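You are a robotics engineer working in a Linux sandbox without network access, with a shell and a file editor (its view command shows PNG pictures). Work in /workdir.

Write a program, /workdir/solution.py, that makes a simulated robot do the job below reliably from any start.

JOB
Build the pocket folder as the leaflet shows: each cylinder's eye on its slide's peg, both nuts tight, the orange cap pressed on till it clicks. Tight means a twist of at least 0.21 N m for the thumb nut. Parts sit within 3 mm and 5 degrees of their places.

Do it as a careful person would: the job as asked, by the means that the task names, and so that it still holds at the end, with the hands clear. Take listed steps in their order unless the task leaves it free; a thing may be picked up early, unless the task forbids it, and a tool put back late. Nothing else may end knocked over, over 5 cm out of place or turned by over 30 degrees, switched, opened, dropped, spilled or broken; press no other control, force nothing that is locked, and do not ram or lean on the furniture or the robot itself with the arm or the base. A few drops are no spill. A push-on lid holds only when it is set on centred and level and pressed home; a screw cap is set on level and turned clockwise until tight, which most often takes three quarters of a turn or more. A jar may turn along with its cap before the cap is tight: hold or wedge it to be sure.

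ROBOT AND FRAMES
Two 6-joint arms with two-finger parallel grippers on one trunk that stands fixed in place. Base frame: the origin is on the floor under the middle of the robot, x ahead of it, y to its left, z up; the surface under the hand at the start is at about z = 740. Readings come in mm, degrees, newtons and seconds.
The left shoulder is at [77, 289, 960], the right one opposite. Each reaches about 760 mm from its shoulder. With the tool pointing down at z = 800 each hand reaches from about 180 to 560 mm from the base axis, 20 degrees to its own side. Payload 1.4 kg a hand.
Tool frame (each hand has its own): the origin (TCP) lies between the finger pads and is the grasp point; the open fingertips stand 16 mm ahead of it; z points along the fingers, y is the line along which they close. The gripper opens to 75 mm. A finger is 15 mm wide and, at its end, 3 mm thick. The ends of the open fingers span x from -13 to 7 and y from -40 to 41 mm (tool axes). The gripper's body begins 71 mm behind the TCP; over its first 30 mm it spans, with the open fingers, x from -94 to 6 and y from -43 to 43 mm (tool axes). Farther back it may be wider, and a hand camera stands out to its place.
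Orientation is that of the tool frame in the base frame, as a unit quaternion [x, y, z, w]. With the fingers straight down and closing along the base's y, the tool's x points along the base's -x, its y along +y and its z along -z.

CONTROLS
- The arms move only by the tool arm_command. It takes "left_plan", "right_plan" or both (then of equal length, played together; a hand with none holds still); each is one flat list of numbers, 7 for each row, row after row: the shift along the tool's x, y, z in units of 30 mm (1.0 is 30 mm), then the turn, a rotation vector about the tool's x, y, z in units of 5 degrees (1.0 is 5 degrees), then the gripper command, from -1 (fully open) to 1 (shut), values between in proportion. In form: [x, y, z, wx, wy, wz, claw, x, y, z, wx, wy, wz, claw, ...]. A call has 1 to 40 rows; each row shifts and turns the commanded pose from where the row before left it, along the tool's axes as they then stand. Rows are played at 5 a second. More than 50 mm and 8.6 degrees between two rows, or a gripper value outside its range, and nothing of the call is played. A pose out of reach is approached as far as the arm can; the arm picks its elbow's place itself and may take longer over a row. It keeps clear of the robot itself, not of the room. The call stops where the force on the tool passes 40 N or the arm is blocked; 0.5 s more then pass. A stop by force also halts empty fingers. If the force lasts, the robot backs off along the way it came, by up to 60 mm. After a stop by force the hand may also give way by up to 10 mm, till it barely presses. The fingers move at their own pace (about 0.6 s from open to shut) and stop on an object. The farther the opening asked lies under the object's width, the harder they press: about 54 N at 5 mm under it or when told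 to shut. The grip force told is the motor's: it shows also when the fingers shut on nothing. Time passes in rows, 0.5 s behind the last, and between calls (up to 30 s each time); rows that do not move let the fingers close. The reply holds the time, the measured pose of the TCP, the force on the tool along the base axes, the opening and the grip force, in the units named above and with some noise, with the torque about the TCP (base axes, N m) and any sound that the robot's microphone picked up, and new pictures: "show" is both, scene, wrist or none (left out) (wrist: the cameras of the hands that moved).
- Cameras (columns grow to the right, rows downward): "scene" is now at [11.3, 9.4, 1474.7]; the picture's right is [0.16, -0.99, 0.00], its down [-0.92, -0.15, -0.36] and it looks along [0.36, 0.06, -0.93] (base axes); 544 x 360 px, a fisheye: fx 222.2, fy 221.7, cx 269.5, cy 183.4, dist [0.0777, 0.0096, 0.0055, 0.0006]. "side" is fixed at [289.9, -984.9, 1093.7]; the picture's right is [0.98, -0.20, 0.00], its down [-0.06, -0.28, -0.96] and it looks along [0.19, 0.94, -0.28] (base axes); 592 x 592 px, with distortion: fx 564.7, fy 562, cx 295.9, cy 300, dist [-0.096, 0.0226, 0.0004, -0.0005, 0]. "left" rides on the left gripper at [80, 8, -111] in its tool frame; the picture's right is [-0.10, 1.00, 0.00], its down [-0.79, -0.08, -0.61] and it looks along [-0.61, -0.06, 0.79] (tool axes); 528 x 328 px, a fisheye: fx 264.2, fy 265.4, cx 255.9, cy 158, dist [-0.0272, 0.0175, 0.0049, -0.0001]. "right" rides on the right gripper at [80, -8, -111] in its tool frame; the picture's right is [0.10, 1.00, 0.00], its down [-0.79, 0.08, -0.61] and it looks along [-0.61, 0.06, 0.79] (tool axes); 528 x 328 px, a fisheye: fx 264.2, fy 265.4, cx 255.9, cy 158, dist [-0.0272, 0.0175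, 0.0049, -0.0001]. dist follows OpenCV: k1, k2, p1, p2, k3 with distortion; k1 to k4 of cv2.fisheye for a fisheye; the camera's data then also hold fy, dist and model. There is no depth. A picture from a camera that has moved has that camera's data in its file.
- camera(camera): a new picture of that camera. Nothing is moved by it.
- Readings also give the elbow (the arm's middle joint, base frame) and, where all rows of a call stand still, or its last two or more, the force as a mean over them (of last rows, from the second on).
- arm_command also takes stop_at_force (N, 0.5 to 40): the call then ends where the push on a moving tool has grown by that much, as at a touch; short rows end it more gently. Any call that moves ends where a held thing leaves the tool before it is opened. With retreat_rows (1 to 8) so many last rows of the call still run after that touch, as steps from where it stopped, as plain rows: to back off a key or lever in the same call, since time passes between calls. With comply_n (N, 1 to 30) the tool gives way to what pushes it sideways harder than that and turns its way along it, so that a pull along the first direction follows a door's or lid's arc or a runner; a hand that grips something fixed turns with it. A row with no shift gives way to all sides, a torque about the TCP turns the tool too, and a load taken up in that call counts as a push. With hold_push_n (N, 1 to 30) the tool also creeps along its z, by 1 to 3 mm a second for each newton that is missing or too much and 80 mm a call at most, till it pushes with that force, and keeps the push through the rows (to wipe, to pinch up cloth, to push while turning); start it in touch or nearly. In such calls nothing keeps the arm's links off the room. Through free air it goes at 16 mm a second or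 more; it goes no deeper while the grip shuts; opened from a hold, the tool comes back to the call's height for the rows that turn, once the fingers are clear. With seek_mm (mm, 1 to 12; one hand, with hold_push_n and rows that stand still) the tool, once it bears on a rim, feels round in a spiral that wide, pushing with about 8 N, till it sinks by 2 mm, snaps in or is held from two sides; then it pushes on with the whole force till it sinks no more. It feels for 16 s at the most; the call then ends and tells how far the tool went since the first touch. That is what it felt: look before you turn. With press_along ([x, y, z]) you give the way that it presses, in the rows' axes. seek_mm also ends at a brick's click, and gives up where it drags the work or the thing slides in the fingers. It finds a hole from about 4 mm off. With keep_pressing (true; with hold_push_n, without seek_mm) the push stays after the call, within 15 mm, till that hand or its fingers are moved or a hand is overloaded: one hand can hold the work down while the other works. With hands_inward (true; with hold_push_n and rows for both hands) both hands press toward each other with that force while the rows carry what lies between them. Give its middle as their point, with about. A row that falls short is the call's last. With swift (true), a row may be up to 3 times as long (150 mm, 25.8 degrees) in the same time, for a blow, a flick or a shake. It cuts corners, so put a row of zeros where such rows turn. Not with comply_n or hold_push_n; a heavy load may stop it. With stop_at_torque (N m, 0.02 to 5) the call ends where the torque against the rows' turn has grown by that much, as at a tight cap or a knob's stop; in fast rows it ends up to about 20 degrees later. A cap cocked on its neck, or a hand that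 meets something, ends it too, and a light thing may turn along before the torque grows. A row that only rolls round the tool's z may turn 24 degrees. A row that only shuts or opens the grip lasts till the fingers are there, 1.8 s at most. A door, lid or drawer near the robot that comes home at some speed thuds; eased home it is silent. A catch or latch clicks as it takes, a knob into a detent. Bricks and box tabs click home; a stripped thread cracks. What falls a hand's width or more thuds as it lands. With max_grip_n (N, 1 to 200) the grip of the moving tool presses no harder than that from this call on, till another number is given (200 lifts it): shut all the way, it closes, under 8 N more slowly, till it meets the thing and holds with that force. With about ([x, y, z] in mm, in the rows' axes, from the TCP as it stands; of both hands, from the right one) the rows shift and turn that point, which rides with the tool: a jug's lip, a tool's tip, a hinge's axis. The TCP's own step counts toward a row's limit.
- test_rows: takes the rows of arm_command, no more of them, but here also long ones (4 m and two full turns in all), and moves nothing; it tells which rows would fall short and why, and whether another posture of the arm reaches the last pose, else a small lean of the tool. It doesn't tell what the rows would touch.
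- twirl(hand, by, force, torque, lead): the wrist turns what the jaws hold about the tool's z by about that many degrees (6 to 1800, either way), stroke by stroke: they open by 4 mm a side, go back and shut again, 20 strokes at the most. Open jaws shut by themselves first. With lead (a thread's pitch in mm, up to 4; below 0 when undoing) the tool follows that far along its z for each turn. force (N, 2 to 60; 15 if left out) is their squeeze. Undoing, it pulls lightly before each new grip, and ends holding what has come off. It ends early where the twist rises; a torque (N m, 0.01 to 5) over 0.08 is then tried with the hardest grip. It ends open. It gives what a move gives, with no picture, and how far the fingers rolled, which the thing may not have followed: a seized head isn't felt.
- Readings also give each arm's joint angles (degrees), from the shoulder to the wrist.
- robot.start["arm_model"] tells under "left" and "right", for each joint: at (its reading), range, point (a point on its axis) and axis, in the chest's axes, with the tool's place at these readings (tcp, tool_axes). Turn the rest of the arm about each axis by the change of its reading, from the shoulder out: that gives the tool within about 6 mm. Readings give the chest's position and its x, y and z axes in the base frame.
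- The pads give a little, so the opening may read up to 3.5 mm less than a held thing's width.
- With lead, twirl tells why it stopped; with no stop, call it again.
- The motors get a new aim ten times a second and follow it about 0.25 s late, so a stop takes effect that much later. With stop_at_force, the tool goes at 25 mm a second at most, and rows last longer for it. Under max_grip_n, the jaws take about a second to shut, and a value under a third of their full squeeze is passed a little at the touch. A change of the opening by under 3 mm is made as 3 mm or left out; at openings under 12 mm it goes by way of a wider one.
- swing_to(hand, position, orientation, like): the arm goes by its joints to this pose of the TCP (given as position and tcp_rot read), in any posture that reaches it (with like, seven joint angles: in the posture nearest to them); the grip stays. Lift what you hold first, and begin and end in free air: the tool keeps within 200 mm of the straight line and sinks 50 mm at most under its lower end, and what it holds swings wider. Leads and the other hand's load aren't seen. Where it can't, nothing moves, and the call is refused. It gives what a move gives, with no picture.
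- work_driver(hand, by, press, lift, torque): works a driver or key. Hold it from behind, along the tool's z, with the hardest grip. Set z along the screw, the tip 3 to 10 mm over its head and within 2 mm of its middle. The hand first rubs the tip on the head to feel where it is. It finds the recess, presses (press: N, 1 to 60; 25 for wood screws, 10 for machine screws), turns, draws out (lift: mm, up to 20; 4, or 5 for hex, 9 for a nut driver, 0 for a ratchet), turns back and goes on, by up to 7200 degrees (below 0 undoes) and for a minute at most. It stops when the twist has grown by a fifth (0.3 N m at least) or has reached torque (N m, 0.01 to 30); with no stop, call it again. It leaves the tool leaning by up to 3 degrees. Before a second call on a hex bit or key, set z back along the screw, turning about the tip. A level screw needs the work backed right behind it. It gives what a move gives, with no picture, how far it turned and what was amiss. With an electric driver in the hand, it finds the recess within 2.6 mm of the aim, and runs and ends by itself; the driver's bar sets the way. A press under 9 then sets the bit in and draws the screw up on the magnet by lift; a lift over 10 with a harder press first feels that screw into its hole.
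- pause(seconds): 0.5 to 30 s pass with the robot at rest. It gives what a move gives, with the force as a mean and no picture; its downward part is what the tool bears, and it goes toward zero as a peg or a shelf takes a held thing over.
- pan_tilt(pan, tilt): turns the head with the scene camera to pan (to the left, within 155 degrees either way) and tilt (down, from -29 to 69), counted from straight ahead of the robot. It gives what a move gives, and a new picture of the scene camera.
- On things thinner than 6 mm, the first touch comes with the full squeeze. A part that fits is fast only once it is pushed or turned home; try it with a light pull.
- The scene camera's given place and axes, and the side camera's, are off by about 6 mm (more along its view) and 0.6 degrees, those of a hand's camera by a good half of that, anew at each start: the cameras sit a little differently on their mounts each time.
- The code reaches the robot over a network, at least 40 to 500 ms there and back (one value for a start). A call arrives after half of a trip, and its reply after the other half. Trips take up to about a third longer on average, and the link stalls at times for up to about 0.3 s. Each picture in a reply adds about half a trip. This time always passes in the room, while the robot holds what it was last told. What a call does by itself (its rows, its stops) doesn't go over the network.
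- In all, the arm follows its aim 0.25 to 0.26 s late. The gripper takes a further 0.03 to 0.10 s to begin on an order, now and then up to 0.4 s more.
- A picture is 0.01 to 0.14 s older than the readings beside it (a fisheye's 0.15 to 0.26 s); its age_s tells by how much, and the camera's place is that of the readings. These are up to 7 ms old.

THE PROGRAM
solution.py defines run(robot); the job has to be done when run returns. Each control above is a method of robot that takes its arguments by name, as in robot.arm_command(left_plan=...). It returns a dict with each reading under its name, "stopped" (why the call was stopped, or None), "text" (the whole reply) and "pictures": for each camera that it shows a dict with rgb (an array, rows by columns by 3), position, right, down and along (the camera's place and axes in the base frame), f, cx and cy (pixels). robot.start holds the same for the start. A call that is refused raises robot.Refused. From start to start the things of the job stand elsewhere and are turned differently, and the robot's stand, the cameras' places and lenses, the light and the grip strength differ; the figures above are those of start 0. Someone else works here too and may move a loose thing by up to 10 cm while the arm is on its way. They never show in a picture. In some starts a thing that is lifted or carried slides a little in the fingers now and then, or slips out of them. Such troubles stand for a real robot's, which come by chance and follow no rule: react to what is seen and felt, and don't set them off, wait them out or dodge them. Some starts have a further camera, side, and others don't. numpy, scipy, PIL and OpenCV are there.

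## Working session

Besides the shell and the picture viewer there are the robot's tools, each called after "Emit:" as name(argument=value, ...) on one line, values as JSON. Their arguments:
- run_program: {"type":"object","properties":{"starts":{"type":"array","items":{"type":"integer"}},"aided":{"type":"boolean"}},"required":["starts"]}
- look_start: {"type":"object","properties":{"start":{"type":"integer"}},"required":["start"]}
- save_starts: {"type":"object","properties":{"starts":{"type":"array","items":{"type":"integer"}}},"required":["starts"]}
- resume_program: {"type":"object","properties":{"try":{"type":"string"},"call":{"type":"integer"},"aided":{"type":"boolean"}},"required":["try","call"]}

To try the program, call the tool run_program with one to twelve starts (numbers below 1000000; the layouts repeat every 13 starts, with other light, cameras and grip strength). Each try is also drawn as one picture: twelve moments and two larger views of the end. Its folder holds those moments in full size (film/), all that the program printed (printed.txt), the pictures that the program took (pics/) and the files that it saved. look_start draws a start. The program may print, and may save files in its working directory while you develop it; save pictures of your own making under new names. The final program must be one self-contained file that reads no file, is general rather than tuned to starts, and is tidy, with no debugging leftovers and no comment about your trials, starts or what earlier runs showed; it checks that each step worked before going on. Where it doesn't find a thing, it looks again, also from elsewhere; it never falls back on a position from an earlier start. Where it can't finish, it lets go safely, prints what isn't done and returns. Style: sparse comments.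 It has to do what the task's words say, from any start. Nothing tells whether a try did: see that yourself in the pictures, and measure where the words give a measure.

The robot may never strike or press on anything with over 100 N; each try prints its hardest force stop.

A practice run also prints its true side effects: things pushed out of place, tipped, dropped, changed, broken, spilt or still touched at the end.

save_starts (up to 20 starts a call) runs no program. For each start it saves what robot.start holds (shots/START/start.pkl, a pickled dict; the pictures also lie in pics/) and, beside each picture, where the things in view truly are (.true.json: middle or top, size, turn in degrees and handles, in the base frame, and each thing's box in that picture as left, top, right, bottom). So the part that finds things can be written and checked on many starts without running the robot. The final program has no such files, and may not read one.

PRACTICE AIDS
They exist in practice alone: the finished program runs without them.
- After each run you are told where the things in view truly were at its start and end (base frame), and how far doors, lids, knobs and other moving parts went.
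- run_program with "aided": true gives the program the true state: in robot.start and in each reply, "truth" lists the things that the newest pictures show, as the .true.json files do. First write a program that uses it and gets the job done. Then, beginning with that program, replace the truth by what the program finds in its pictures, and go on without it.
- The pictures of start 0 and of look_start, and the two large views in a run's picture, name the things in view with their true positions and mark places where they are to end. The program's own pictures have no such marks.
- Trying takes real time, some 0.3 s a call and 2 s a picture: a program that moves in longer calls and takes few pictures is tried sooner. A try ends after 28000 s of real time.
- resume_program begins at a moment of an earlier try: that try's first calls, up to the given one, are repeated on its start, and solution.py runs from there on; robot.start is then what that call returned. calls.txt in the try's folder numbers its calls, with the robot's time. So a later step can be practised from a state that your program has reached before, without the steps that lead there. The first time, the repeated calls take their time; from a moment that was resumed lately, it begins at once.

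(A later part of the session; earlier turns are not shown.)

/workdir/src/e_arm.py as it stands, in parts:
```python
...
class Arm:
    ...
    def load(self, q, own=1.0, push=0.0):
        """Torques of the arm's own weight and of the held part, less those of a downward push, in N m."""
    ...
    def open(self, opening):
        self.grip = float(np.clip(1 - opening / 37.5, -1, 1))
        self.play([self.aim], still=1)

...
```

Emit:
resume_program(try="017_start0", call=132, aided=true)

```text
start 0: the program ran to its end; ended at 844 s after 358 calls; force stops 0; side effects: none; picture: runs/018_start0/film.png
truly, at the start (base frame, mm): pocket template middle [343.0, 268.0, 750.0], turned -33.0 degrees; long folding slide middle [743.0, 339.0, 752.0], turned 6.0 degrees; air cylinder middle [342.0, -87.0, 757.0], turned 45.0 degrees; long folding slide middle [549.0, 427.0, 752.0], turned -39.0 degrees; air cylinder middle [276.0, -184.0, 757.0], turned 155.0 degrees; short folding slide middle [641.0, 251.0, 752.0], turned 156.0 degrees; air cylinder middle [656.0, -282.0, 757.0], turned 174.0 degrees; short folding slide middle [345.0, 63.0, 752.0], turned 153.0 degrees; air cylinder middle [637.0, -361.0, 757.0], turned -17.0 degrees; bridge bar middle [552.0, -477.0, 745.0], turned 8.0 degrees; spacer sleeve middle [621.0, -221.0, 751.0], turned 31.0 degrees; spacer sleeve middle [412.0, -367.0, 751.0], turned 113.0 degrees; thumb nut middle [430.0, -244.0, 747.0], turned -54.0 degrees; thumb nut middle [555.0, -284.0, 747.0], turned 123.0 degrees; size coding cap middle [505.0, -344.0, 752.0], turned -51.0 degrees
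truly, at the end (base frame, mm): pocket template middle [506.0, -20.0, 762.0], turned -90.0 degrees; long folding slide middle [491.0, 70.0, 764.0], turned 90.0 degrees; air cylinder middle [490.0, 118.0, 769.0], turned 90.0 degrees; long folding slide middle [491.0, -110.0, 764.0], turned -90.0 degrees; air cylinder middle [491.0, -158.0, 769.0], turned -90.0 degrees; short folding slide middle [585.0, 23.0, 764.0], turned 26.0 degrees; air cylinder middle [629.0, 44.0, 769.0], turned 26.0 degrees; short folding slide middle [586.0, -63.0, 764.0], turned -25.0 degrees; air cylinder middle [629.0, -84.0, 769.0], turned -26.0 degrees; bridge bar middle [546.0, -19.0, 778.0], turned 90.0 degrees; spacer sleeve middle [545.0, 78.0, 763.0], turned 12.0 degrees; spacer sleeve middle [545.0, -118.0, 763.0], turned 133.0 degrees; thumb nut middle [430.0, -244.0, 747.0], turned -54.0 degrees; thumb nut middle [555.0, -284.0, 747.0], turned 123.0 degrees; size coding cap middle [505.0, -344.0, 752.0], turned -51.0 degrees; leaflet middle [827.0, -154.0, 873.0], turned -91.0 degrees
oise 0.39 [ 0.02  0.16 -0.24  0.12  0.08  0.13]
   look 75 #447 781s r [ 0.3 -0.5  0.3 -0.   0.   0.1] pla:0.78/159 bar:0.89/53 [-0.1 -0.   0.1  0.   0.1  0. ]
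 lined 0.75 [ 1.05 -1.71  8.9  -0.82 -0.44  0.14]
 down [-0.62  1.17 21.68  0.28  0.1   0.05]
 down [ 0.44 -1.13 11.79 -0.29 -0.14  0.03]
   look 76 #452 787s r [-0.1  1.1 -0.3  0.  -0.  -0.1] pla:0.76/205 bar:0.86/46 [-0.1  0.  -0.   0.1 -0.1 -0. ]
 touch [0 0] [ 0.13 -0.99 10.78 -0.21 -0.11 -0.02] [-4.1, -1.8, 8.1]
    poise 1.97 [-0.06  0.04 -0.31 -0.08  0.   -0.27]
    poise 0.47 [-0.06  0.34 -0.64  0.59 -0.07 -0.02]
   look 77 #457 795s r [-0.5  0.  -0.2 -0.1  0.  -0.1] pla:0.80/160 bar:0.89/53 [ 0.1 -0.  -0.  -0.   0.1 -0. ]
 lined 0.7 [ 1.51 -2.8   9.46 -1.29 -0.46  0.08]
    poise 2.0 [ 0.01 -0.17  0.57 -0.11 -0.18 -0.07]
    poise 0.97 [ 0.03  0.05  0.27 -0.22  0.35  0.29]
    poise 1.34 [ 0.06  0.1  -0.6   0.18  0.05  0.02]
    poise 2.09 [-0.    0.04 -0.12 -0.4   0.04  0.07]
    poise 0.51 [-0.04  0.11 -0.43  0.46 -0.09 -0.09]
   look 78 #463 807s r [ 0.  -0.4 -0.  -0.   0.   0. ] pla:0.78/161 bar:0.90/53 [-0.  0.  0.  0.  0.  0.]
 lined 0.5 [ 1.06 -2.33  7.77 -0.94 -0.35 -0.05]
 down [-0.05 -0.05 21.51  0.2   0.05 -0.04]
 down [ 0.6  -1.42 13.   -0.08 -0.01 -0.04]
 down [ 0.64 -0.95  6.27 -0.02 -0.2  -0.17]
   look 79 #470 815s r [ 0.4  0.7  0.2  0.   0.  -0. ] pla:0.72/214 bar:0.90/48 [ 0.6  0.1  0.7 -0.  -2.6  0.1]
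   look 80 #471 815s r [ 0.  0. -0.  0. -0.  0.] pla:0.73/216 bar:0.93/48 [ 0.2  0.1 -0.1  0.1 -0.1  0. ]
 touch [0.7 0. ] [ 1.02 -0.41  6.02  0.08 -2.84 -0.11] [-4.8, -1.8, 5.9]
    poise 1.36 [-0.13 -0.17  0.81 -0.46 -0.14  0.1 ]
    poise 0.97 [ 0.05  0.15 -0.57  0.34  0.19 -0.21]
    poise 1.47 [ 0.08  0.04 -0.5   0.12  0.05 -0.1 ]
    poise 0.83 [ 0.07 -0.19  0.19  0.01  0.24  0.08]
    poise 1.28 [-0.02 -0.3   0.95 -0.66 -0.28  0.19]
    poise 0.66 [-0.01  0.12 -0.36  0.32  0.16  0.03]
   look 81 #480 833s r [ 0.1 -1.4  0.1  0.1  0.   0.1] pla:0.79/160 bar:0.86/54 [-0.4 -0.1 -0.1  0.  -0.  -0.1]
 lined 0.3 [ 0.76 -1.95  6.98 -0.76 -0.49 -0.04]
 down [-0.61  1.21 17.97  0.24  0.03  0.02]
 down [ 0.5  -0.63  8.64 -0.11 -0.03  0.06]
   look 82 #486 839s r [ 0.1  2.  -0.1  0.   0.  -0. ] pla:0.80/231 bar:0.84/47 [-0.1  0.2 -0.1  0.1 -0.   0.1]
 touch [-0.6  0.5] [ 0.48 -0.67  0.77  0.1   0.06  0.09] [5.0, 2.2, 7.2]
   look 83 #490 844s r [ 0.1 -0.9  0.7  0.   0.   0. ] pla:0.81/181 bar:0.94/44
SEATED bar [ 0.36 -0.78  0.61  0.21  0.04 -0.17]
CHECKPOINT 490 before nut 844s
```

```bash
cd /workdir; grep -v -E "poise|look|lined|new " runs/018_start0/printed.txt | cut -c1-150; cd dev; python3 - <<'E'
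import pickle,numpy as np
L,V,T=pickle.load(open('/workdir/runs/018_start0/log.pkl','rb'))
for n in set(t[0] for t in T):
    a=np.array([t[1:3] for t in T[1:] if t[0]==n]); print(n,len(a),a.sum(0),a.mean(0))
print(T[-1][3]-T[0][3])
E
```

```text
CHECKPOINT 132 before short slide 0s
PLAN short slide [356.28  68.53 752.1 ] 7.7 right True 30.0 [  48.   58.   68.   60.   60. -111.] [ 28.  69.  43.  46. 113.  46.]
 down [ 1.19  1.13 -2.31  0.04  0.71  0.29] 1.4018733076686658
 shut 21.1 [ 1.12 -0.07 -1.53 -0.12  0.82  0.2 ]
CHECKPOINT 141 held short slide 242s
 stands [-0.54 -1.17  4.15  0.15  0.08 -0.02]
 touch [0 0] [-0.62 -0.49  0.2   0.33 -0.51 -0.14] [2.9, 1.8, 5.9]
SEATED short slide [-0.6  -0.52 -0.1  -0.34 -0.76 -0.84]
CHECKPOINT 176 before short slide 310s
PLAN short slide [652.78 255.72 752.1 ] 10.0 left False 35.0 [  2.  63.  63.  24.  77. -20.] [  2.  51.  86.  16.  69. -34.]
 down [-0.46  2.36 -2.28 -0.24 -0.12 -0.36] 2.1331081913064054
 shut 21.1 [-1.09  0.02 -1.98 -0.26 -0.37 -0.44]
PLAN short slide [587.4  239.35 752.1 ] 3.3 left True 45.0 [ 16.  57.  78.  27. 130.  56.] [ 21.  65.  60.  21.  60. -35.]
 down [-0.43  0.65  0.29  0.08  0.37  0.06] 0.102439109713373
 shut 42.1 [-0.54  0.12  0.75  0.31  0.31  0.15]
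CHECKPOINT 203 held short slide 356s
 down [-0.53  1.46  1.54  0.29  0.56  0.27]
 touch [0 0] [-0.85  0.4   0.73 -0.21  0.79  0.13] [-2.6, 1.6, 6.0]
SEATED short slide [-0.95 -0.    0.46 -0.56  1.08 -0.8 ]
CHECKPOINT 226 before cylinder 398s
PLAN cylinder [352.65 -82.51 756.85] 1.1 left True 5.0 [ 54.  60.  62.  59.  84. -83.] [ 24.  58.  65.  58.  85. -68.]
 down [ 0.95  0.46 -1.22 -0.    0.13 -0.22] 1.1319763959428428
 shut 29.6 [ 0.9  -0.03 -1.16 -0.11 -0.02  0.12]
CHECKPOINT 235 held cylinder 415s
 down [ 0.44  1.6  15.61  0.41 -0.04  0.13]
 down [-0.34 -0.38  3.6   0.29 -0.01  0.12]
 touch [0 0] [ 0.09  0.19 -0.07  0.21 -0.08  0.08] [-2.2, 1.9, 6.2]
SEATED cylinder [ 0.22  0.27 -0.12 -0.53  0.11 -0.06]
CHECKPOINT 250 before cylinder 435s
PLAN cylinder [ 286.3  -178.44  756.85] 1.5 right True 5.0 [ 22.  22. 136.  23.  85.  43.] [ 24.  54.  74.  52.  93. -70.]
 down [ 1.24 -0.85 -1.26  0.23  0.27  0.05] 1.366436461849844
 shut 29.6 [ 0.68  0.01 -1.49  0.01  0.23 -0.02]
CHECKPOINT 260 held cylinder 455s
 down [ 1.46 -1.61 15.53 -0.63 -0.28 -0.22]
 down [ 0.61 -0.1   3.26 -0.17 -0.08 -0.2 ]
 touch [0 0] [ 0.3   0.42  0.65  0.29 -0.17 -0.09] [-4.7, -3.3, 7.0]
SEATED cylinder [ 0.5   0.44  0.8   0.11 -0.47  0.06]
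CHECKPOINT 276 before cylinder 479s
PLAN cylinder [ 647.26 -357.04  756.85] 4.5 right True 50.0 [ -4.  52.  91. -16. 100.   5.] [ 28.  66.  57.  20. 127.  38.]
 down [-3.34  3.45 -1.71  0.03  0.19 -0.26] 3.662297742724263
 shut 29.2 [-1.22  0.02 -0.86 -0.19  0.14 -0.51]
CHECKPOINT 286 held cylinder 497s
 down [-1.5  -1.43 12.88 -0.47  0.4  -0.05]
 down [-0.74 -0.71  1.31 -0.47  0.29 -0.03]
 touch [0 0] [ 0.07  0.23  0.1  -0.52 -0.05 -0.34] [-6.3, -4.3, 6.3]
SEATED cylinder [ 0.07  0.45  0.62 -0.24 -0.1  -0.37]
CHECKPOINT 305 before cylinder 527s
PLAN cylinder [ 667.31 -276.9   756.85] 11.9 right False 30.0 [ 3. 60. 65. 22. 94.  4.] [ -24.   47.   88.   49.   60. -109.]
 down [-2.96  0.53 -3.91  0.14 -0.29  0.24] 4.865517074370814
 shut 29.6 [-0.42  0.04 -2.26  0.04 -0.14 -0.32]
PLAN cylinder [ 480.77 -400.44  756.85] 4.9 right True 50.0 [ -1.  50.  88.  50. 138. 101.] [33. 67. 57.  3. 94.  1.]
 down [-0.52 -2.11 -0.09  0.28  0.25 -0.03] 0.45961618979538343
 shut 29.2 [-0.87  0.14  0.4   0.13 -0.04 -0.02]
CHECKPOINT 331 held cylinder 572s
 stands [-0.04 -0.06 19.07  0.14 -0.05 -0.03]
 down [-2.33 -0.85  5.5   0.11  0.76 -0.08]
 touch [0 0] [-0.5  -0.36  0.11  0.44  0.01 -0.29] [-3.2, -2.1, 5.8]
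SEATED cylinder [-0.41 -0.6   0.8   0.32 -0.02 -0.34]
CHECKPOINT 352 before sleeve 609s
PLAN sleeve [ 422.51 -362.42  750.7 ] 1.4 right True 10.0 [-24.  35. 116.  28.  80.  83.] [13. 59. 65. 51. 79. 99.]
 down [-1.21 -0.55 -1.58  0.17 -0.09 -0.11] 1.3476571355722626
 shut 16.4 [-1.27  0.04 -1.43 -0.04 -0.07 -0.2 ]
CHECKPOINT 361 held sleeve 634s
 down [-1.34  0.92 40.38  0.35  0.6   0.12]
 down [ 0.4   0.26 29.66  0.14 -0.07  0.1 ]
 down [ 0.71  0.43 19.83  0.17 -0.08  0.1 ]
 down [0.67 0.63 9.92 0.2  0.01 0.14]
 touch [0 0] [ 0.38 -0.04  0.9  -0.35  0.45 -0.01] [-2.6, -0.1, 6.9]
SEATED sleeve [-0.01 -0.05  1.09 -0.6   0.47 -0.01]
CHECKPOINT 378 before sleeve 656s
PLAN sleeve [ 632.64 -216.78  750.7 ] 3.3 right True 40.0 [  1.  60.  67.  26.  55. -55.] [38. 60. 67. 10. 88. -5.]
 down [-1.3  -1.12 -2.19 -0.03  0.04  0.31] 2.5109850057444874
 shut 16.8 [ 2.08 -0.18  0.22 -0.21  0.21  0.51]
CHECKPOINT 387 held sleeve 675s
 down [-0.73 -0.82 42.63 -0.11  0.22 -0.02]
 down [-0.03  0.08 31.22 -0.21  0.26 -0.04]
 down [-0.02  0.16 21.06 -0.23  0.16 -0.06]
 down [ 0.06 -0.16 10.61 -0.18  0.18 -0.06]
 touch [0 0] [0.37 0.33 0.25 0.   0.37 0.  ] [-1.2, -0.3, 7.8]
SEATED sleeve [ 0.41  0.27  0.42  0.36 -0.03  0.  ]
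CHECKPOINT 407 before bar 708s
PLAN bar [ 560.53 -472.64  744.7 ] 3.7 right True 35.0 [-25.  45.  98.   4.  71. -32.] [ 23.  61.  57.  44.  57. -66.]
 down [-0.14  0.95 -0.33 -0.38  0.38  0.24] 0.3506560426287706
 shut 23.0 [-0.93 -0.08 -0.22 -0.23  0.2   0.07]
CHECKPOINT 417 held bar 726s
 down [-0.96  0.93 20.55  0.21  0.25  0.01]
 down [ 0.22 -1.23 10.69 -0.34  0.   -0.01]
 touch [0 0] [ 0.45 -1.11 10.53 -0.32 -0.1   0.01] [-3.4, -1.4, 7.3]
 down [-0.62  1.17 21.68  0.28  0.1   0.05]
 down [ 0.44 -1.13 11.79 -0.29 -0.14  0.03]
 touch [0 0] [ 0.13 -0.99 10.78 -0.21 -0.11 -0.02] [-4.1, -1.8, 8.1]
 down [-0.05 -0.05 21.51  0.2   0.05 -0.04]
 down [ 0.6  -1.42 13.   -0.08 -0.01 -0.04]
 down [ 0.64 -0.95  6.27 -0.02 -0.2  -0.17]
 touch [0.7 0. ] [ 1.02 -0.41  6.02  0.08 -2.84 -0.11] [-4.8, -1.8, 5.9]
 down [-0.61  1.21 17.97  0.24  0.03  0.02]
 down [ 0.5  -0.63  8.64 -0.11 -0.03  0.06]
 touch [-0.6  0.5] [ 0.48 -0.67  0.77  0.1   0.06  0.09] [5.0, 2.2, 7.2]
SEATED bar [ 0.36 -0.78  0.61  0.21  0.04 -0.17]
CHECKPOINT 490 before nut 844s
arm_command 273 [586.28707862 617.6       ] [2.14757172 2.26227106]
camera 84 [    80.09525037 -45372.        ] [   0.95351489 -540.14285714]
698.289479970932
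```

View /workdir/runs/018_start0/film.png

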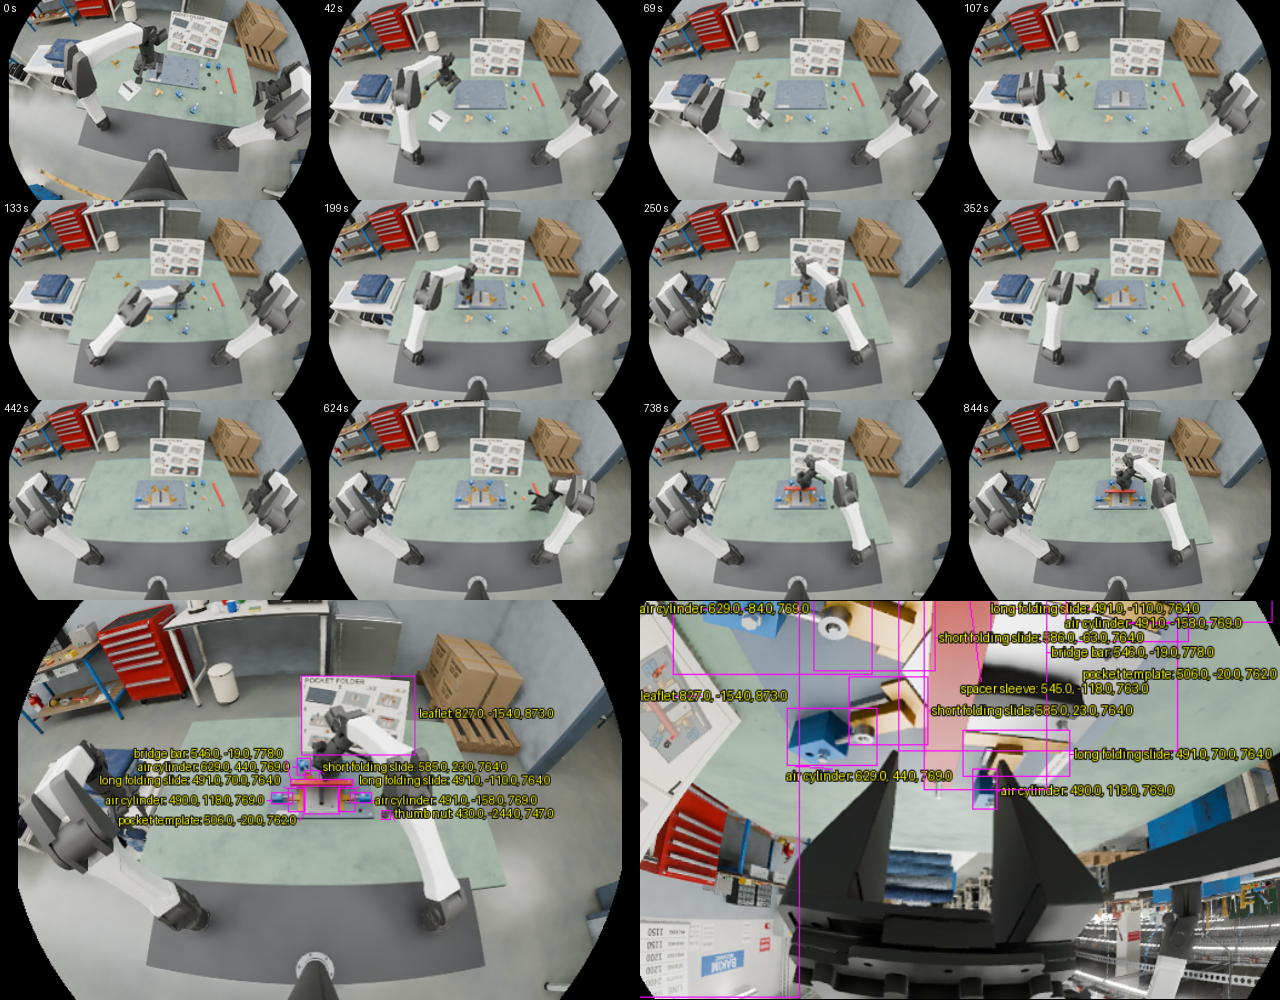

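```bash
cd /workdir && ls && wc -l src/*.py dev/*.py && cat src/a_geo.py src/b_shape.py
```

```text
dev
pics
runs
shots
solution.py
src
start0
v
   115 src/a_geo.py
   213 src/b_shape.py
   194 src/c_view.py
   127 src/d_find.py
   245 src/e_arm.py
    97 src/f_plan.py
   315 src/g_job.py
     4 dev/_res.py
    51 dev/ba.py
    33 dev/c1.py
     9 dev/c2.py
    21 dev/cam0.py
    12 dev/crop.py
    24 dev/d1.py
    24 dev/e1.py
    19 dev/e2.py
    27 dev/e3.py
    19 dev/e4.py
    56 dev/e5.py
    17 dev/e6.py
    17 dev/e7.py
    16 dev/e8.py
    10 dev/f1.py
    41 dev/f2.py
     8 dev/f3.py
     4 dev/full.py
     6 dev/h1.py
     8 dev/h2.py
     7 dev/h3.py
    22 dev/h4.py
    12 dev/j1.py
    18 dev/k0.py
    19 dev/k1.py
    39 dev/kin.py
    31 dev/kin_.py
    15 dev/lay.py
     6 dev/lay2.py
    22 dev/lib.py
    13 dev/mont.py
    37 dev/mov0.py
    30 dev/p1.py
    46 dev/rec.py
    42 dev/shapes0.py
    14 dev/sv.py
    11 dev/t1.py
    19 dev/t2.py
    41 dev/t3.py
    28 dev/t4.py
     8 dev/t5.py
    23 dev/t6.py
   141 dev/vis0.py
  2376 total
"""Builds the pocket folder: template, slides, cylinders, sleeves, bar, nuts and cap.

Lengths are in mm, angles in degrees; a pose is a 4 x 4 matrix in the base frame.
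"""
import re

import cv2
import numpy as np
from scipy.linalg import block_diag
from scipy.spatial import ConvexHull
from scipy.spatial.transform import Rotation

TABLE, DECK = 740.0, 752.0
UP = np.array([0.0, 0.0, 1.0])
SIDE = {"left": 1.0, "right": -1.0}
LOW = np.array([-148.0, -88, 14, -88, 2, -118])
HIGH = np.array([173.0, 118, 175, 88, 178, 118])
FLIP = np.diag([-1.0, 1, -1, 1])
norm = np.linalg.norm
inv = np.linalg.inv


class Trouble(Exception):
    pass


# ---------------------------------------------------------------- geometry

def turn(axis, degrees):
    a = np.radians(np.asarray(degrees, float))
    i, j = (axis + 1) % 3, (axis + 2) % 3
    T = np.zeros(a.shape + (4, 4))
    T[..., axis, axis] = T[..., 3, 3] = 1
    T[..., i, i] = T[..., j, j] = np.cos(a)
    T[..., j, i] = np.sin(a)
    T[..., i, j] = -T[..., j, i]
    return T


def shift(x=0.0, y=0.0, z=0.0):
    T = np.tile(np.eye(4), np.broadcast(x, y, z).shape + (1, 1))
    T[..., 0, 3], T[..., 1, 3], T[..., 2, 3] = x, y, z
    return T


def planar(x, y, z, yaw):
    return shift(x, y, z) @ turn(2, yaw)


def twist(v):
    v = np.asarray(v, float)
    T = shift(v[..., 0], v[..., 1], v[..., 2])
    T[..., :3, :3] = Rotation.from_rotvec(np.radians(v[..., 3:])).as_matrix()
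    return T


def untwist(T):
    return np.concatenate([T[..., :3, 3], np.degrees(Rotation.from_matrix(T[..., :3, :3]).as_rotvec())], -1)


def carry(T, P):
    return P @ np.swapaxes(T[..., :3, :3], -1, -2) + T[..., None, :3, 3]


def unit(v):
    return v / (norm(v, axis=-1, keepdims=True) + 1e-12)


def bearing(v):
    return np.degrees(np.arctan2(v[..., 1], v[..., 0]))


def wrap(degrees):
    return (degrees + 180) % 360 - 180


def tilt(T):
    return np.degrees(np.arccos(np.clip(T[..., 2, 2], -1, 1)))


def pointing(heading, lean, roll=0.0):
    return turn(2, heading) @ turn(1, -np.asarray(lean, float)) @ turn(2, roll) @ FLIP


def links(s, q):
    """Frames of the shoulder, the elbow, the fourth joint, the wrist and the tool."""
    q = np.moveaxis(q, -1, 0)
    shoulder = planar(60, 300 * s, 960, -s * q[0]) @ shift(20) @ turn(1, q[1])
    elbow = shoulder @ shift(z=264) @ turn(1, q[2] - 90)
    fourth = elbow @ shift(245, 0, 60) @ turn(1, q[3] - 90)
    wrist = fourth @ shift(z=-74) @ turn(0, s * (q[4] - 90))
    return shoulder, elbow, fourth, wrist, wrist @ turn(2, s * q[5]) @ FLIP @ shift(44, 0, 166.3)


def forward(s, q):
    return links(s, q)[4]


def inverse(s, T):
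    """Joint angles for a tool pose; out of reach, the elbow's angle falls under its limit."""
    w = (T @ [-44, 0, -166.3, 1])[..., :3] - [60, 300 * s, 960]
    azimuth = bearing(w)
    A = turn(2, -azimuth) @ T @ FLIP
    pitch = np.arctan2(A[..., 0, 2], A[..., 2, 2])
    r = np.hypot(w[..., 0], w[..., 1]) - 20 + 74 * np.sin(pitch)
    z = w[..., 2] + 74 * np.cos(pitch)
    a, b = 264.0, np.hypot(245, 60)
    bend = np.arccos(np.clip((r * r + z * z - a * a - b * b) / (2 * a * b), -1, 1))
    q2 = np.arctan2(r, z) - np.arctan2(b * np.sin(bend), a + b * np.cos(bend))
    q3 = bend + np.arctan2(60, 245) - np.maximum(np.hypot(r, z) - a - b, 0) / 30
    q5 = np.pi / 2 - s * np.arcsin(np.clip(A[..., 1, 2], -1, 1))
    q6 = s * np.arctan2(A[..., 1, 0], A[..., 1, 1])
    return np.degrees(np.stack([-s * np.radians(azimuth), q2, q3, pitch + np.pi - q2 - q3, q5, q6], -1))


# ---------------------------------------------------------------- shapes

class Shape:
    """Convex solids, with points along their edges for fitting and for clearance."""

    def __init__(self, step=3.0):
        self.step = step
        self.edges, self.rounds, self.planes, self.corners, self.paints, self.cloud = [], [], [], [], [], []

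    def along(self, a, b, step):
        count = max(1, int(norm(b - a) / step))
        return a + (np.arange(count)[:, None] + 0.5) / count * (b - a)

    def edge(self, points, tangent, face, other):
        self.edges.append(np.hstack(np.broadcast_arrays(points, tangent, face, other)))

    def solid(self, corners, paint="", sharp=True):
        hull = ConvexHull(np.array(corners, float))
        self.planes.append(np.unique(hull.equations.round(4) + 0.0, axis=0))
        self.corners.append(hull.points)
        self.paints.append(paint)
        self.cloud.append(hull.points)
        for i, neighbours in enumerate(hull.neighbors):
            for j in neighbours[neighbours > i]:
                face, other = hull.equations[[i, j], :3]
                if face @ other < 0.999:
                    a, b = hull.points[np.intersect1d(hull.simplices[i], hull.simplices[j])]
                    self.cloud.append(self.along(a, b, 2 * self.step))
                    if sharp and norm(b - a) > 4:
                        self.edge(self.along(a, b, self.step * (1 + norm(b - a) / 120)), unit(b - a), face, other)

    def prism(self, outline, z0, z1, paint="", at=np.eye(4), sharp=True):
        self.solid(carry(at, np.array([(x, y, z) for x, y in outline for z in (z0, z1)], float)), paint, sharp)

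    def box(self, x0, x1, y0, y1, z0, z1, paint="", at=np.eye(4), sharp=True):
        self.prism([(x0, y0), (x1, y0), (x1, y1), (x0, y1)], z0, z1, paint, at, sharp)

    def ring(self, x, y, r, z, up=1, hole=False):
        a = np.linspace(0, 2 * np.pi, max(10, int(8 * r / self.step)), endpoint=False)
        out = np.c_[np.cos(a), np.sin(a), 0 * a]
        self.edge(out * r + [x, y, z], np.cross(UP, out), UP * up, UP * up if hole else out)

    def tube(self, a, b, r, paint=""):
        a, b = np.array(a, float), np.array(b, float)
        axis = unit(b - a)
        self.rounds.append(np.hstack(np.broadcast_arrays(self.along(a, b, 0.7 * self.step), axis, np.full(3, float(r)))))
        across = np.cross(axis, [0, 1, 0])
        w = np.arange(12) * np.pi / 6
        rim = r * (np.outer(np.cos(w), across) + np.outer(np.sin(w), np.cross(axis, across)))
        self.solid(np.vstack([a + rim, b + rim]), paint, False)

    def pillar(self, x, y, r, z0, z1, paint=""):
        self.tube((x, y, z0), (x, y, z1), r, paint)
        self.ring(x, y, r, z1)
        self.ring(x, y, r, z0, -1)

    def bore(self, x, y, r, z0, z1):
        self.ring(x, y, r, z1, 1, True)
        self.ring(x, y, r, z0, -1, True)

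    def finish(self):
        self.edges = np.vstack(self.edges + [np.zeros((0, 12))])
        self.rounds = np.vstack(self.rounds + [np.zeros((0, 9))])
        self.cloud = np.vstack(self.cloud)
        most = max(map(len, self.planes))
        self.planes = np.array([np.resize(p, (most, 4)) for p in self.planes])
        self.centres = np.array([c.mean(0) for c in self.corners])
        self.radii = np.array([norm(c - c.mean(0), axis=1).max() for c in self.corners])
        self.middle = (self.cloud.min(0) + self.cloud.max(0)) / 2
        self.radius = norm(self.cloud - self.middle, axis=1).max()
        return self

    def contour(self, eye):
        """Points and tangents of the edges that face the eye."""
        to_eye = eye - self.edges[:, :3]
        front = np.maximum((to_eye * self.edges[:, 6:9]).sum(1), (to_eye * self.edges[:, 9:]).sum(1)) > 0
        centre, axis, r = self.rounds[:, :3], self.rounds[:, 3:6], self.rounds[:, 6:7]
        v = eye - centre
        v -= axis * (v * axis).sum(1, keepdims=True)
        k = np.minimum(r / (norm(v, axis=1, keepdims=True) + 1e-9), 1)
        aside = np.cross(axis, unit(v)) * np.sqrt(1 - k * k)
        points = [self.edges[front, :3], centre + r * (k * unit(v) + aside), centre + r * (k * unit(v) - aside)]
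        return np.vstack(points), np.vstack([self.edges[front, 3:6], axis, axis])

    def hides(self, eye, points, grow):
        ray, to = unit(points - eye), self.centres - eye
        p, s = np.nonzero((to * to).sum(1) - np.maximum(ray @ to.T, 0) ** 2 < (self.radii + 2) ** 2)
        slope = np.einsum("nfk,nk->nf", self.planes[s, :, :3], points[p] - eye)
        t = (grow - self.planes @ np.r_[eye, 1])[s] / np.where(np.abs(slope) < 1e-9, 1e-9, slope)
        enter, leave = np.where(slope <= -1e-9, t, -1e9).max(1), np.where(slope > -1e-9, t, 1e9).min(1)
        return np.isin(np.arange(len(points)), p[(enter < leave) & (enter < 1) & (leave > 0)])

    def distance(self, points, far):
        points = points[norm(points - self.middle, axis=1) < self.radius + far]
        p, s = np.nonzero(norm(points[:, None] - self.centres, axis=2) < self.radii + far)
        heights = np.einsum("nfk,nk->nf", self.planes[s, :, :3], points[p]) + self.planes[s, :, 3]
        return heights.max(1).min(initial=far)


POSTS = [planar(-56.8, 162.1, 0, 90), planar(-56.8, -162.1, 0, -90),
         planar(102.5, 74.6, 0, 25.8), planar(102.5, -74.6, 0, -25.8)]
STUDS = [(-2.7, 98.05), (-2.7, -98.05)]
STUD_TOP, PLATE_HALF = 46.0, (130.7, 184.7)
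KNOB = (-104.7, -135.1)
CYLINDER_HOLE, CYLINDER_EYE, SLIDE_PEG = 24.5, -29.5, 17.9


def make_shapes():
    names = "plate", "leaflet", "template", "long slide", "short slide", "cylinder", "sleeve", "bar", "nut", "cap"
    shapes = {name: Shape(4.0 if name == "leaflet" else 3.0) for name in names}
    s = shapes["plate"]
    s.box(-130.7, 130.7, -184.7, 184.7, -12, 0, "deck")
    label = np.array([[-120.9, 80.4, 0], [-104, 80.4, 0], [-104, 155.7, 0], [-120.9, 155.7, 0]])
    for a, b in zip(label, np.roll(label, 1, 0)):
        s.edge(s.along(a, b, 4), unit(b - a), UP, UP)
    s.prism(label[:, :2], -1, 0, sharp=False)
    for k, (x, y) in zip((1, -1), STUDS):
        s.pillar(117.8, 170 * k, 5, 0, 3.4)
        s.pillar(-117.8, 170 * k, 5, 0, 3.4)
        s.pillar(-87.7, 38 * k, 3.8, 0, 8.3)
        s.pillar(x, y, 2.85, 0, STUD_TOP)
    for post in POSTS:
        s.pillar(*post[:2, 3], 2.9, 0, 19.4)
        s.box(-79.5, -47.9, 12, 16.7, 0, 5.6, at=post)
        s.box(-79.5, -47.9, -16.7, -12, 0, 5.6, at=post)
    s.pillar(*KNOB, 5.7, 0, 9.5)
    shapes["leaflet"].solid([(x, y, z) for y in (-210, 210) for x, z in ((0, 0), (152.5, 264), (190, 0))])
    s = shapes["template"]
    s.prism([(-61.9, -68.8), (61.9, -68.8), (61.9, 38.4), (0, 68.8), (-61.9, 38.4)], 0, 2.7, "white")
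    s.box(-7.5, 7.5, -40.4, 50.4, 2.7, 20, "black")
    s.bore(38, -46, 4.6, 0, 2.7)
    s.bore(-38, -46, 4.6, 0, 2.7)
    for name, half in ("long slide", 48), ("short slide", 26.9):
        s = shapes[name]
        s.box(-26.5, -8.4, -half, half, 0, 3.2, "brass")
        s.box(-15.9, 26.4, -10.75, 10.75, 0, 13.3, "brass")
        s.pillar(SLIDE_PEG, 0, 2.6, 13.3, 24.2)
    s = shapes["cylinder"]
    s.box(-3.3, 36.4, -14.8, 14.8, 0, 25.5, "blue")
    s.bore(CYLINDER_HOLE, 0, 3.55, 0, 25.5)
    s.pillar(7.4, 0, 4.1, 25.5, 33.7)
    s.pillar(CYLINDER_EYE, 0, 7.2, 14.7, 22.7)
    s.bore(CYLINDER_EYE, 0, 3.45, 14.7, 22.7)
    s.tube((CYLINDER_EYE + 7.2, 0, 19), (-3.3, 0, 19), 2.1)
    s = shapes["bar"]
    s.box(-111.9, 111.9, -11.9, 11.9, 0, 9.4, "red")
    s.bore(98.05, 0, 3.7, 0, 9.4)
    s.bore(-98.05, 0, 3.7, 0, 9.4)
    for name, r, height, paint in ("sleeve", 9, 21.4, "white"), ("nut", 13.6, 14.75, "black"):
        shapes[name].pillar(0, 0, r, 0, height, paint)
        shapes[name].bore(0, 0, 3.2, 0, height)
    shapes["cap"].pillar(0, 0, 9.8, 0, 22, "orange")
    return {name: s.finish() for name, s in shapes.items()}


SHAPES = make_shapes()
HANDS = {}
# A finger's sections from its tip back: z, least x, inner y, outer y.
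FINGER = [(16, -3, 0, 2.8), (-10.9, -30, 0.9, 7.5), (-42, -66, 3, 20.5), (-50, -95, 3, 22), (-68, -95, 3, 22)]


def hand_shape(side, opening):
    key = side, round(opening)
    if key not in HANDS:
        s = Shape(2.5)
        for k in 1, -1:
            for pair in zip(FINGER, FINGER[1:]):
                s.solid([(x, k * (key[1] / 2 + y), z) for z, least, *ys in pair for x in (least, 7) for y in ys], "finger", False)
        s.step = 5.0
        s.box(-95, 7, -43, 43, -85, -66, "body", sharp=False)
        s.box(-95, -16, -28, 28, -190, -85, sharp=False)
        s.box(-16, 80, 8 * side - 5, 8 * side + 5, -124, -113, sharp=False)
        s.step = 2.5
        s.box(-12, 12, -13, 13, -24, 0, at=shift(80, 8 * side, -110.4) @ turn(1, -37.8), sharp=False)
        HANDS[key] = s.finish()
    return HANDS[key]


def finger_outline(opening):
    """The edges of the fingers that the hand's own camera sees against the room."""
    s = Shape(2.0)
    s.box(-1, 1, -1, 1, -200, -198, sharp=False)
    line = np.array([(-44, 2.6, -23.5), (-29, 0.95, -10), (-3, -0.15, 16), (7, 0.25, 16), (7, 2.8, 16), (7, 7.5, -10.9), (7, 20.5, -42)])
    for k in 1, -1:
        points = (line + [0, opening / 2, 0]) * [1, k, 1]
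            s.edge(s.along(a, b, s.step), unit(b - a), -UP, -UP)
    return s.finish()


class Thing:
    def __init__(self, kind, pose, shape=None):
        self.kind, self.pose, self.shape = kind, pose, shape or SHAPES[kind]
        self.seat, self.quality = None, 0.0

    @property
    def middle(self):
        return (self.pose @ np.r_[self.shape.middle, 1])[:3]

    def at(self, pose):
        return Thing(self.kind, pose, self.shape)


def clearance(thing, others, far=12.0):
    least = far
    for other in others:
        if norm(thing.middle - other.middle) < thing.shape.radius + other.shape.radius + least:
            T = inv(other.pose) @ thing.pose
            least = other.shape.distance(carry(T, thing.shape.cloud), least)
            least = thing.shape.distance(carry(inv(T), other.shape.cloud), least)
    return least
```

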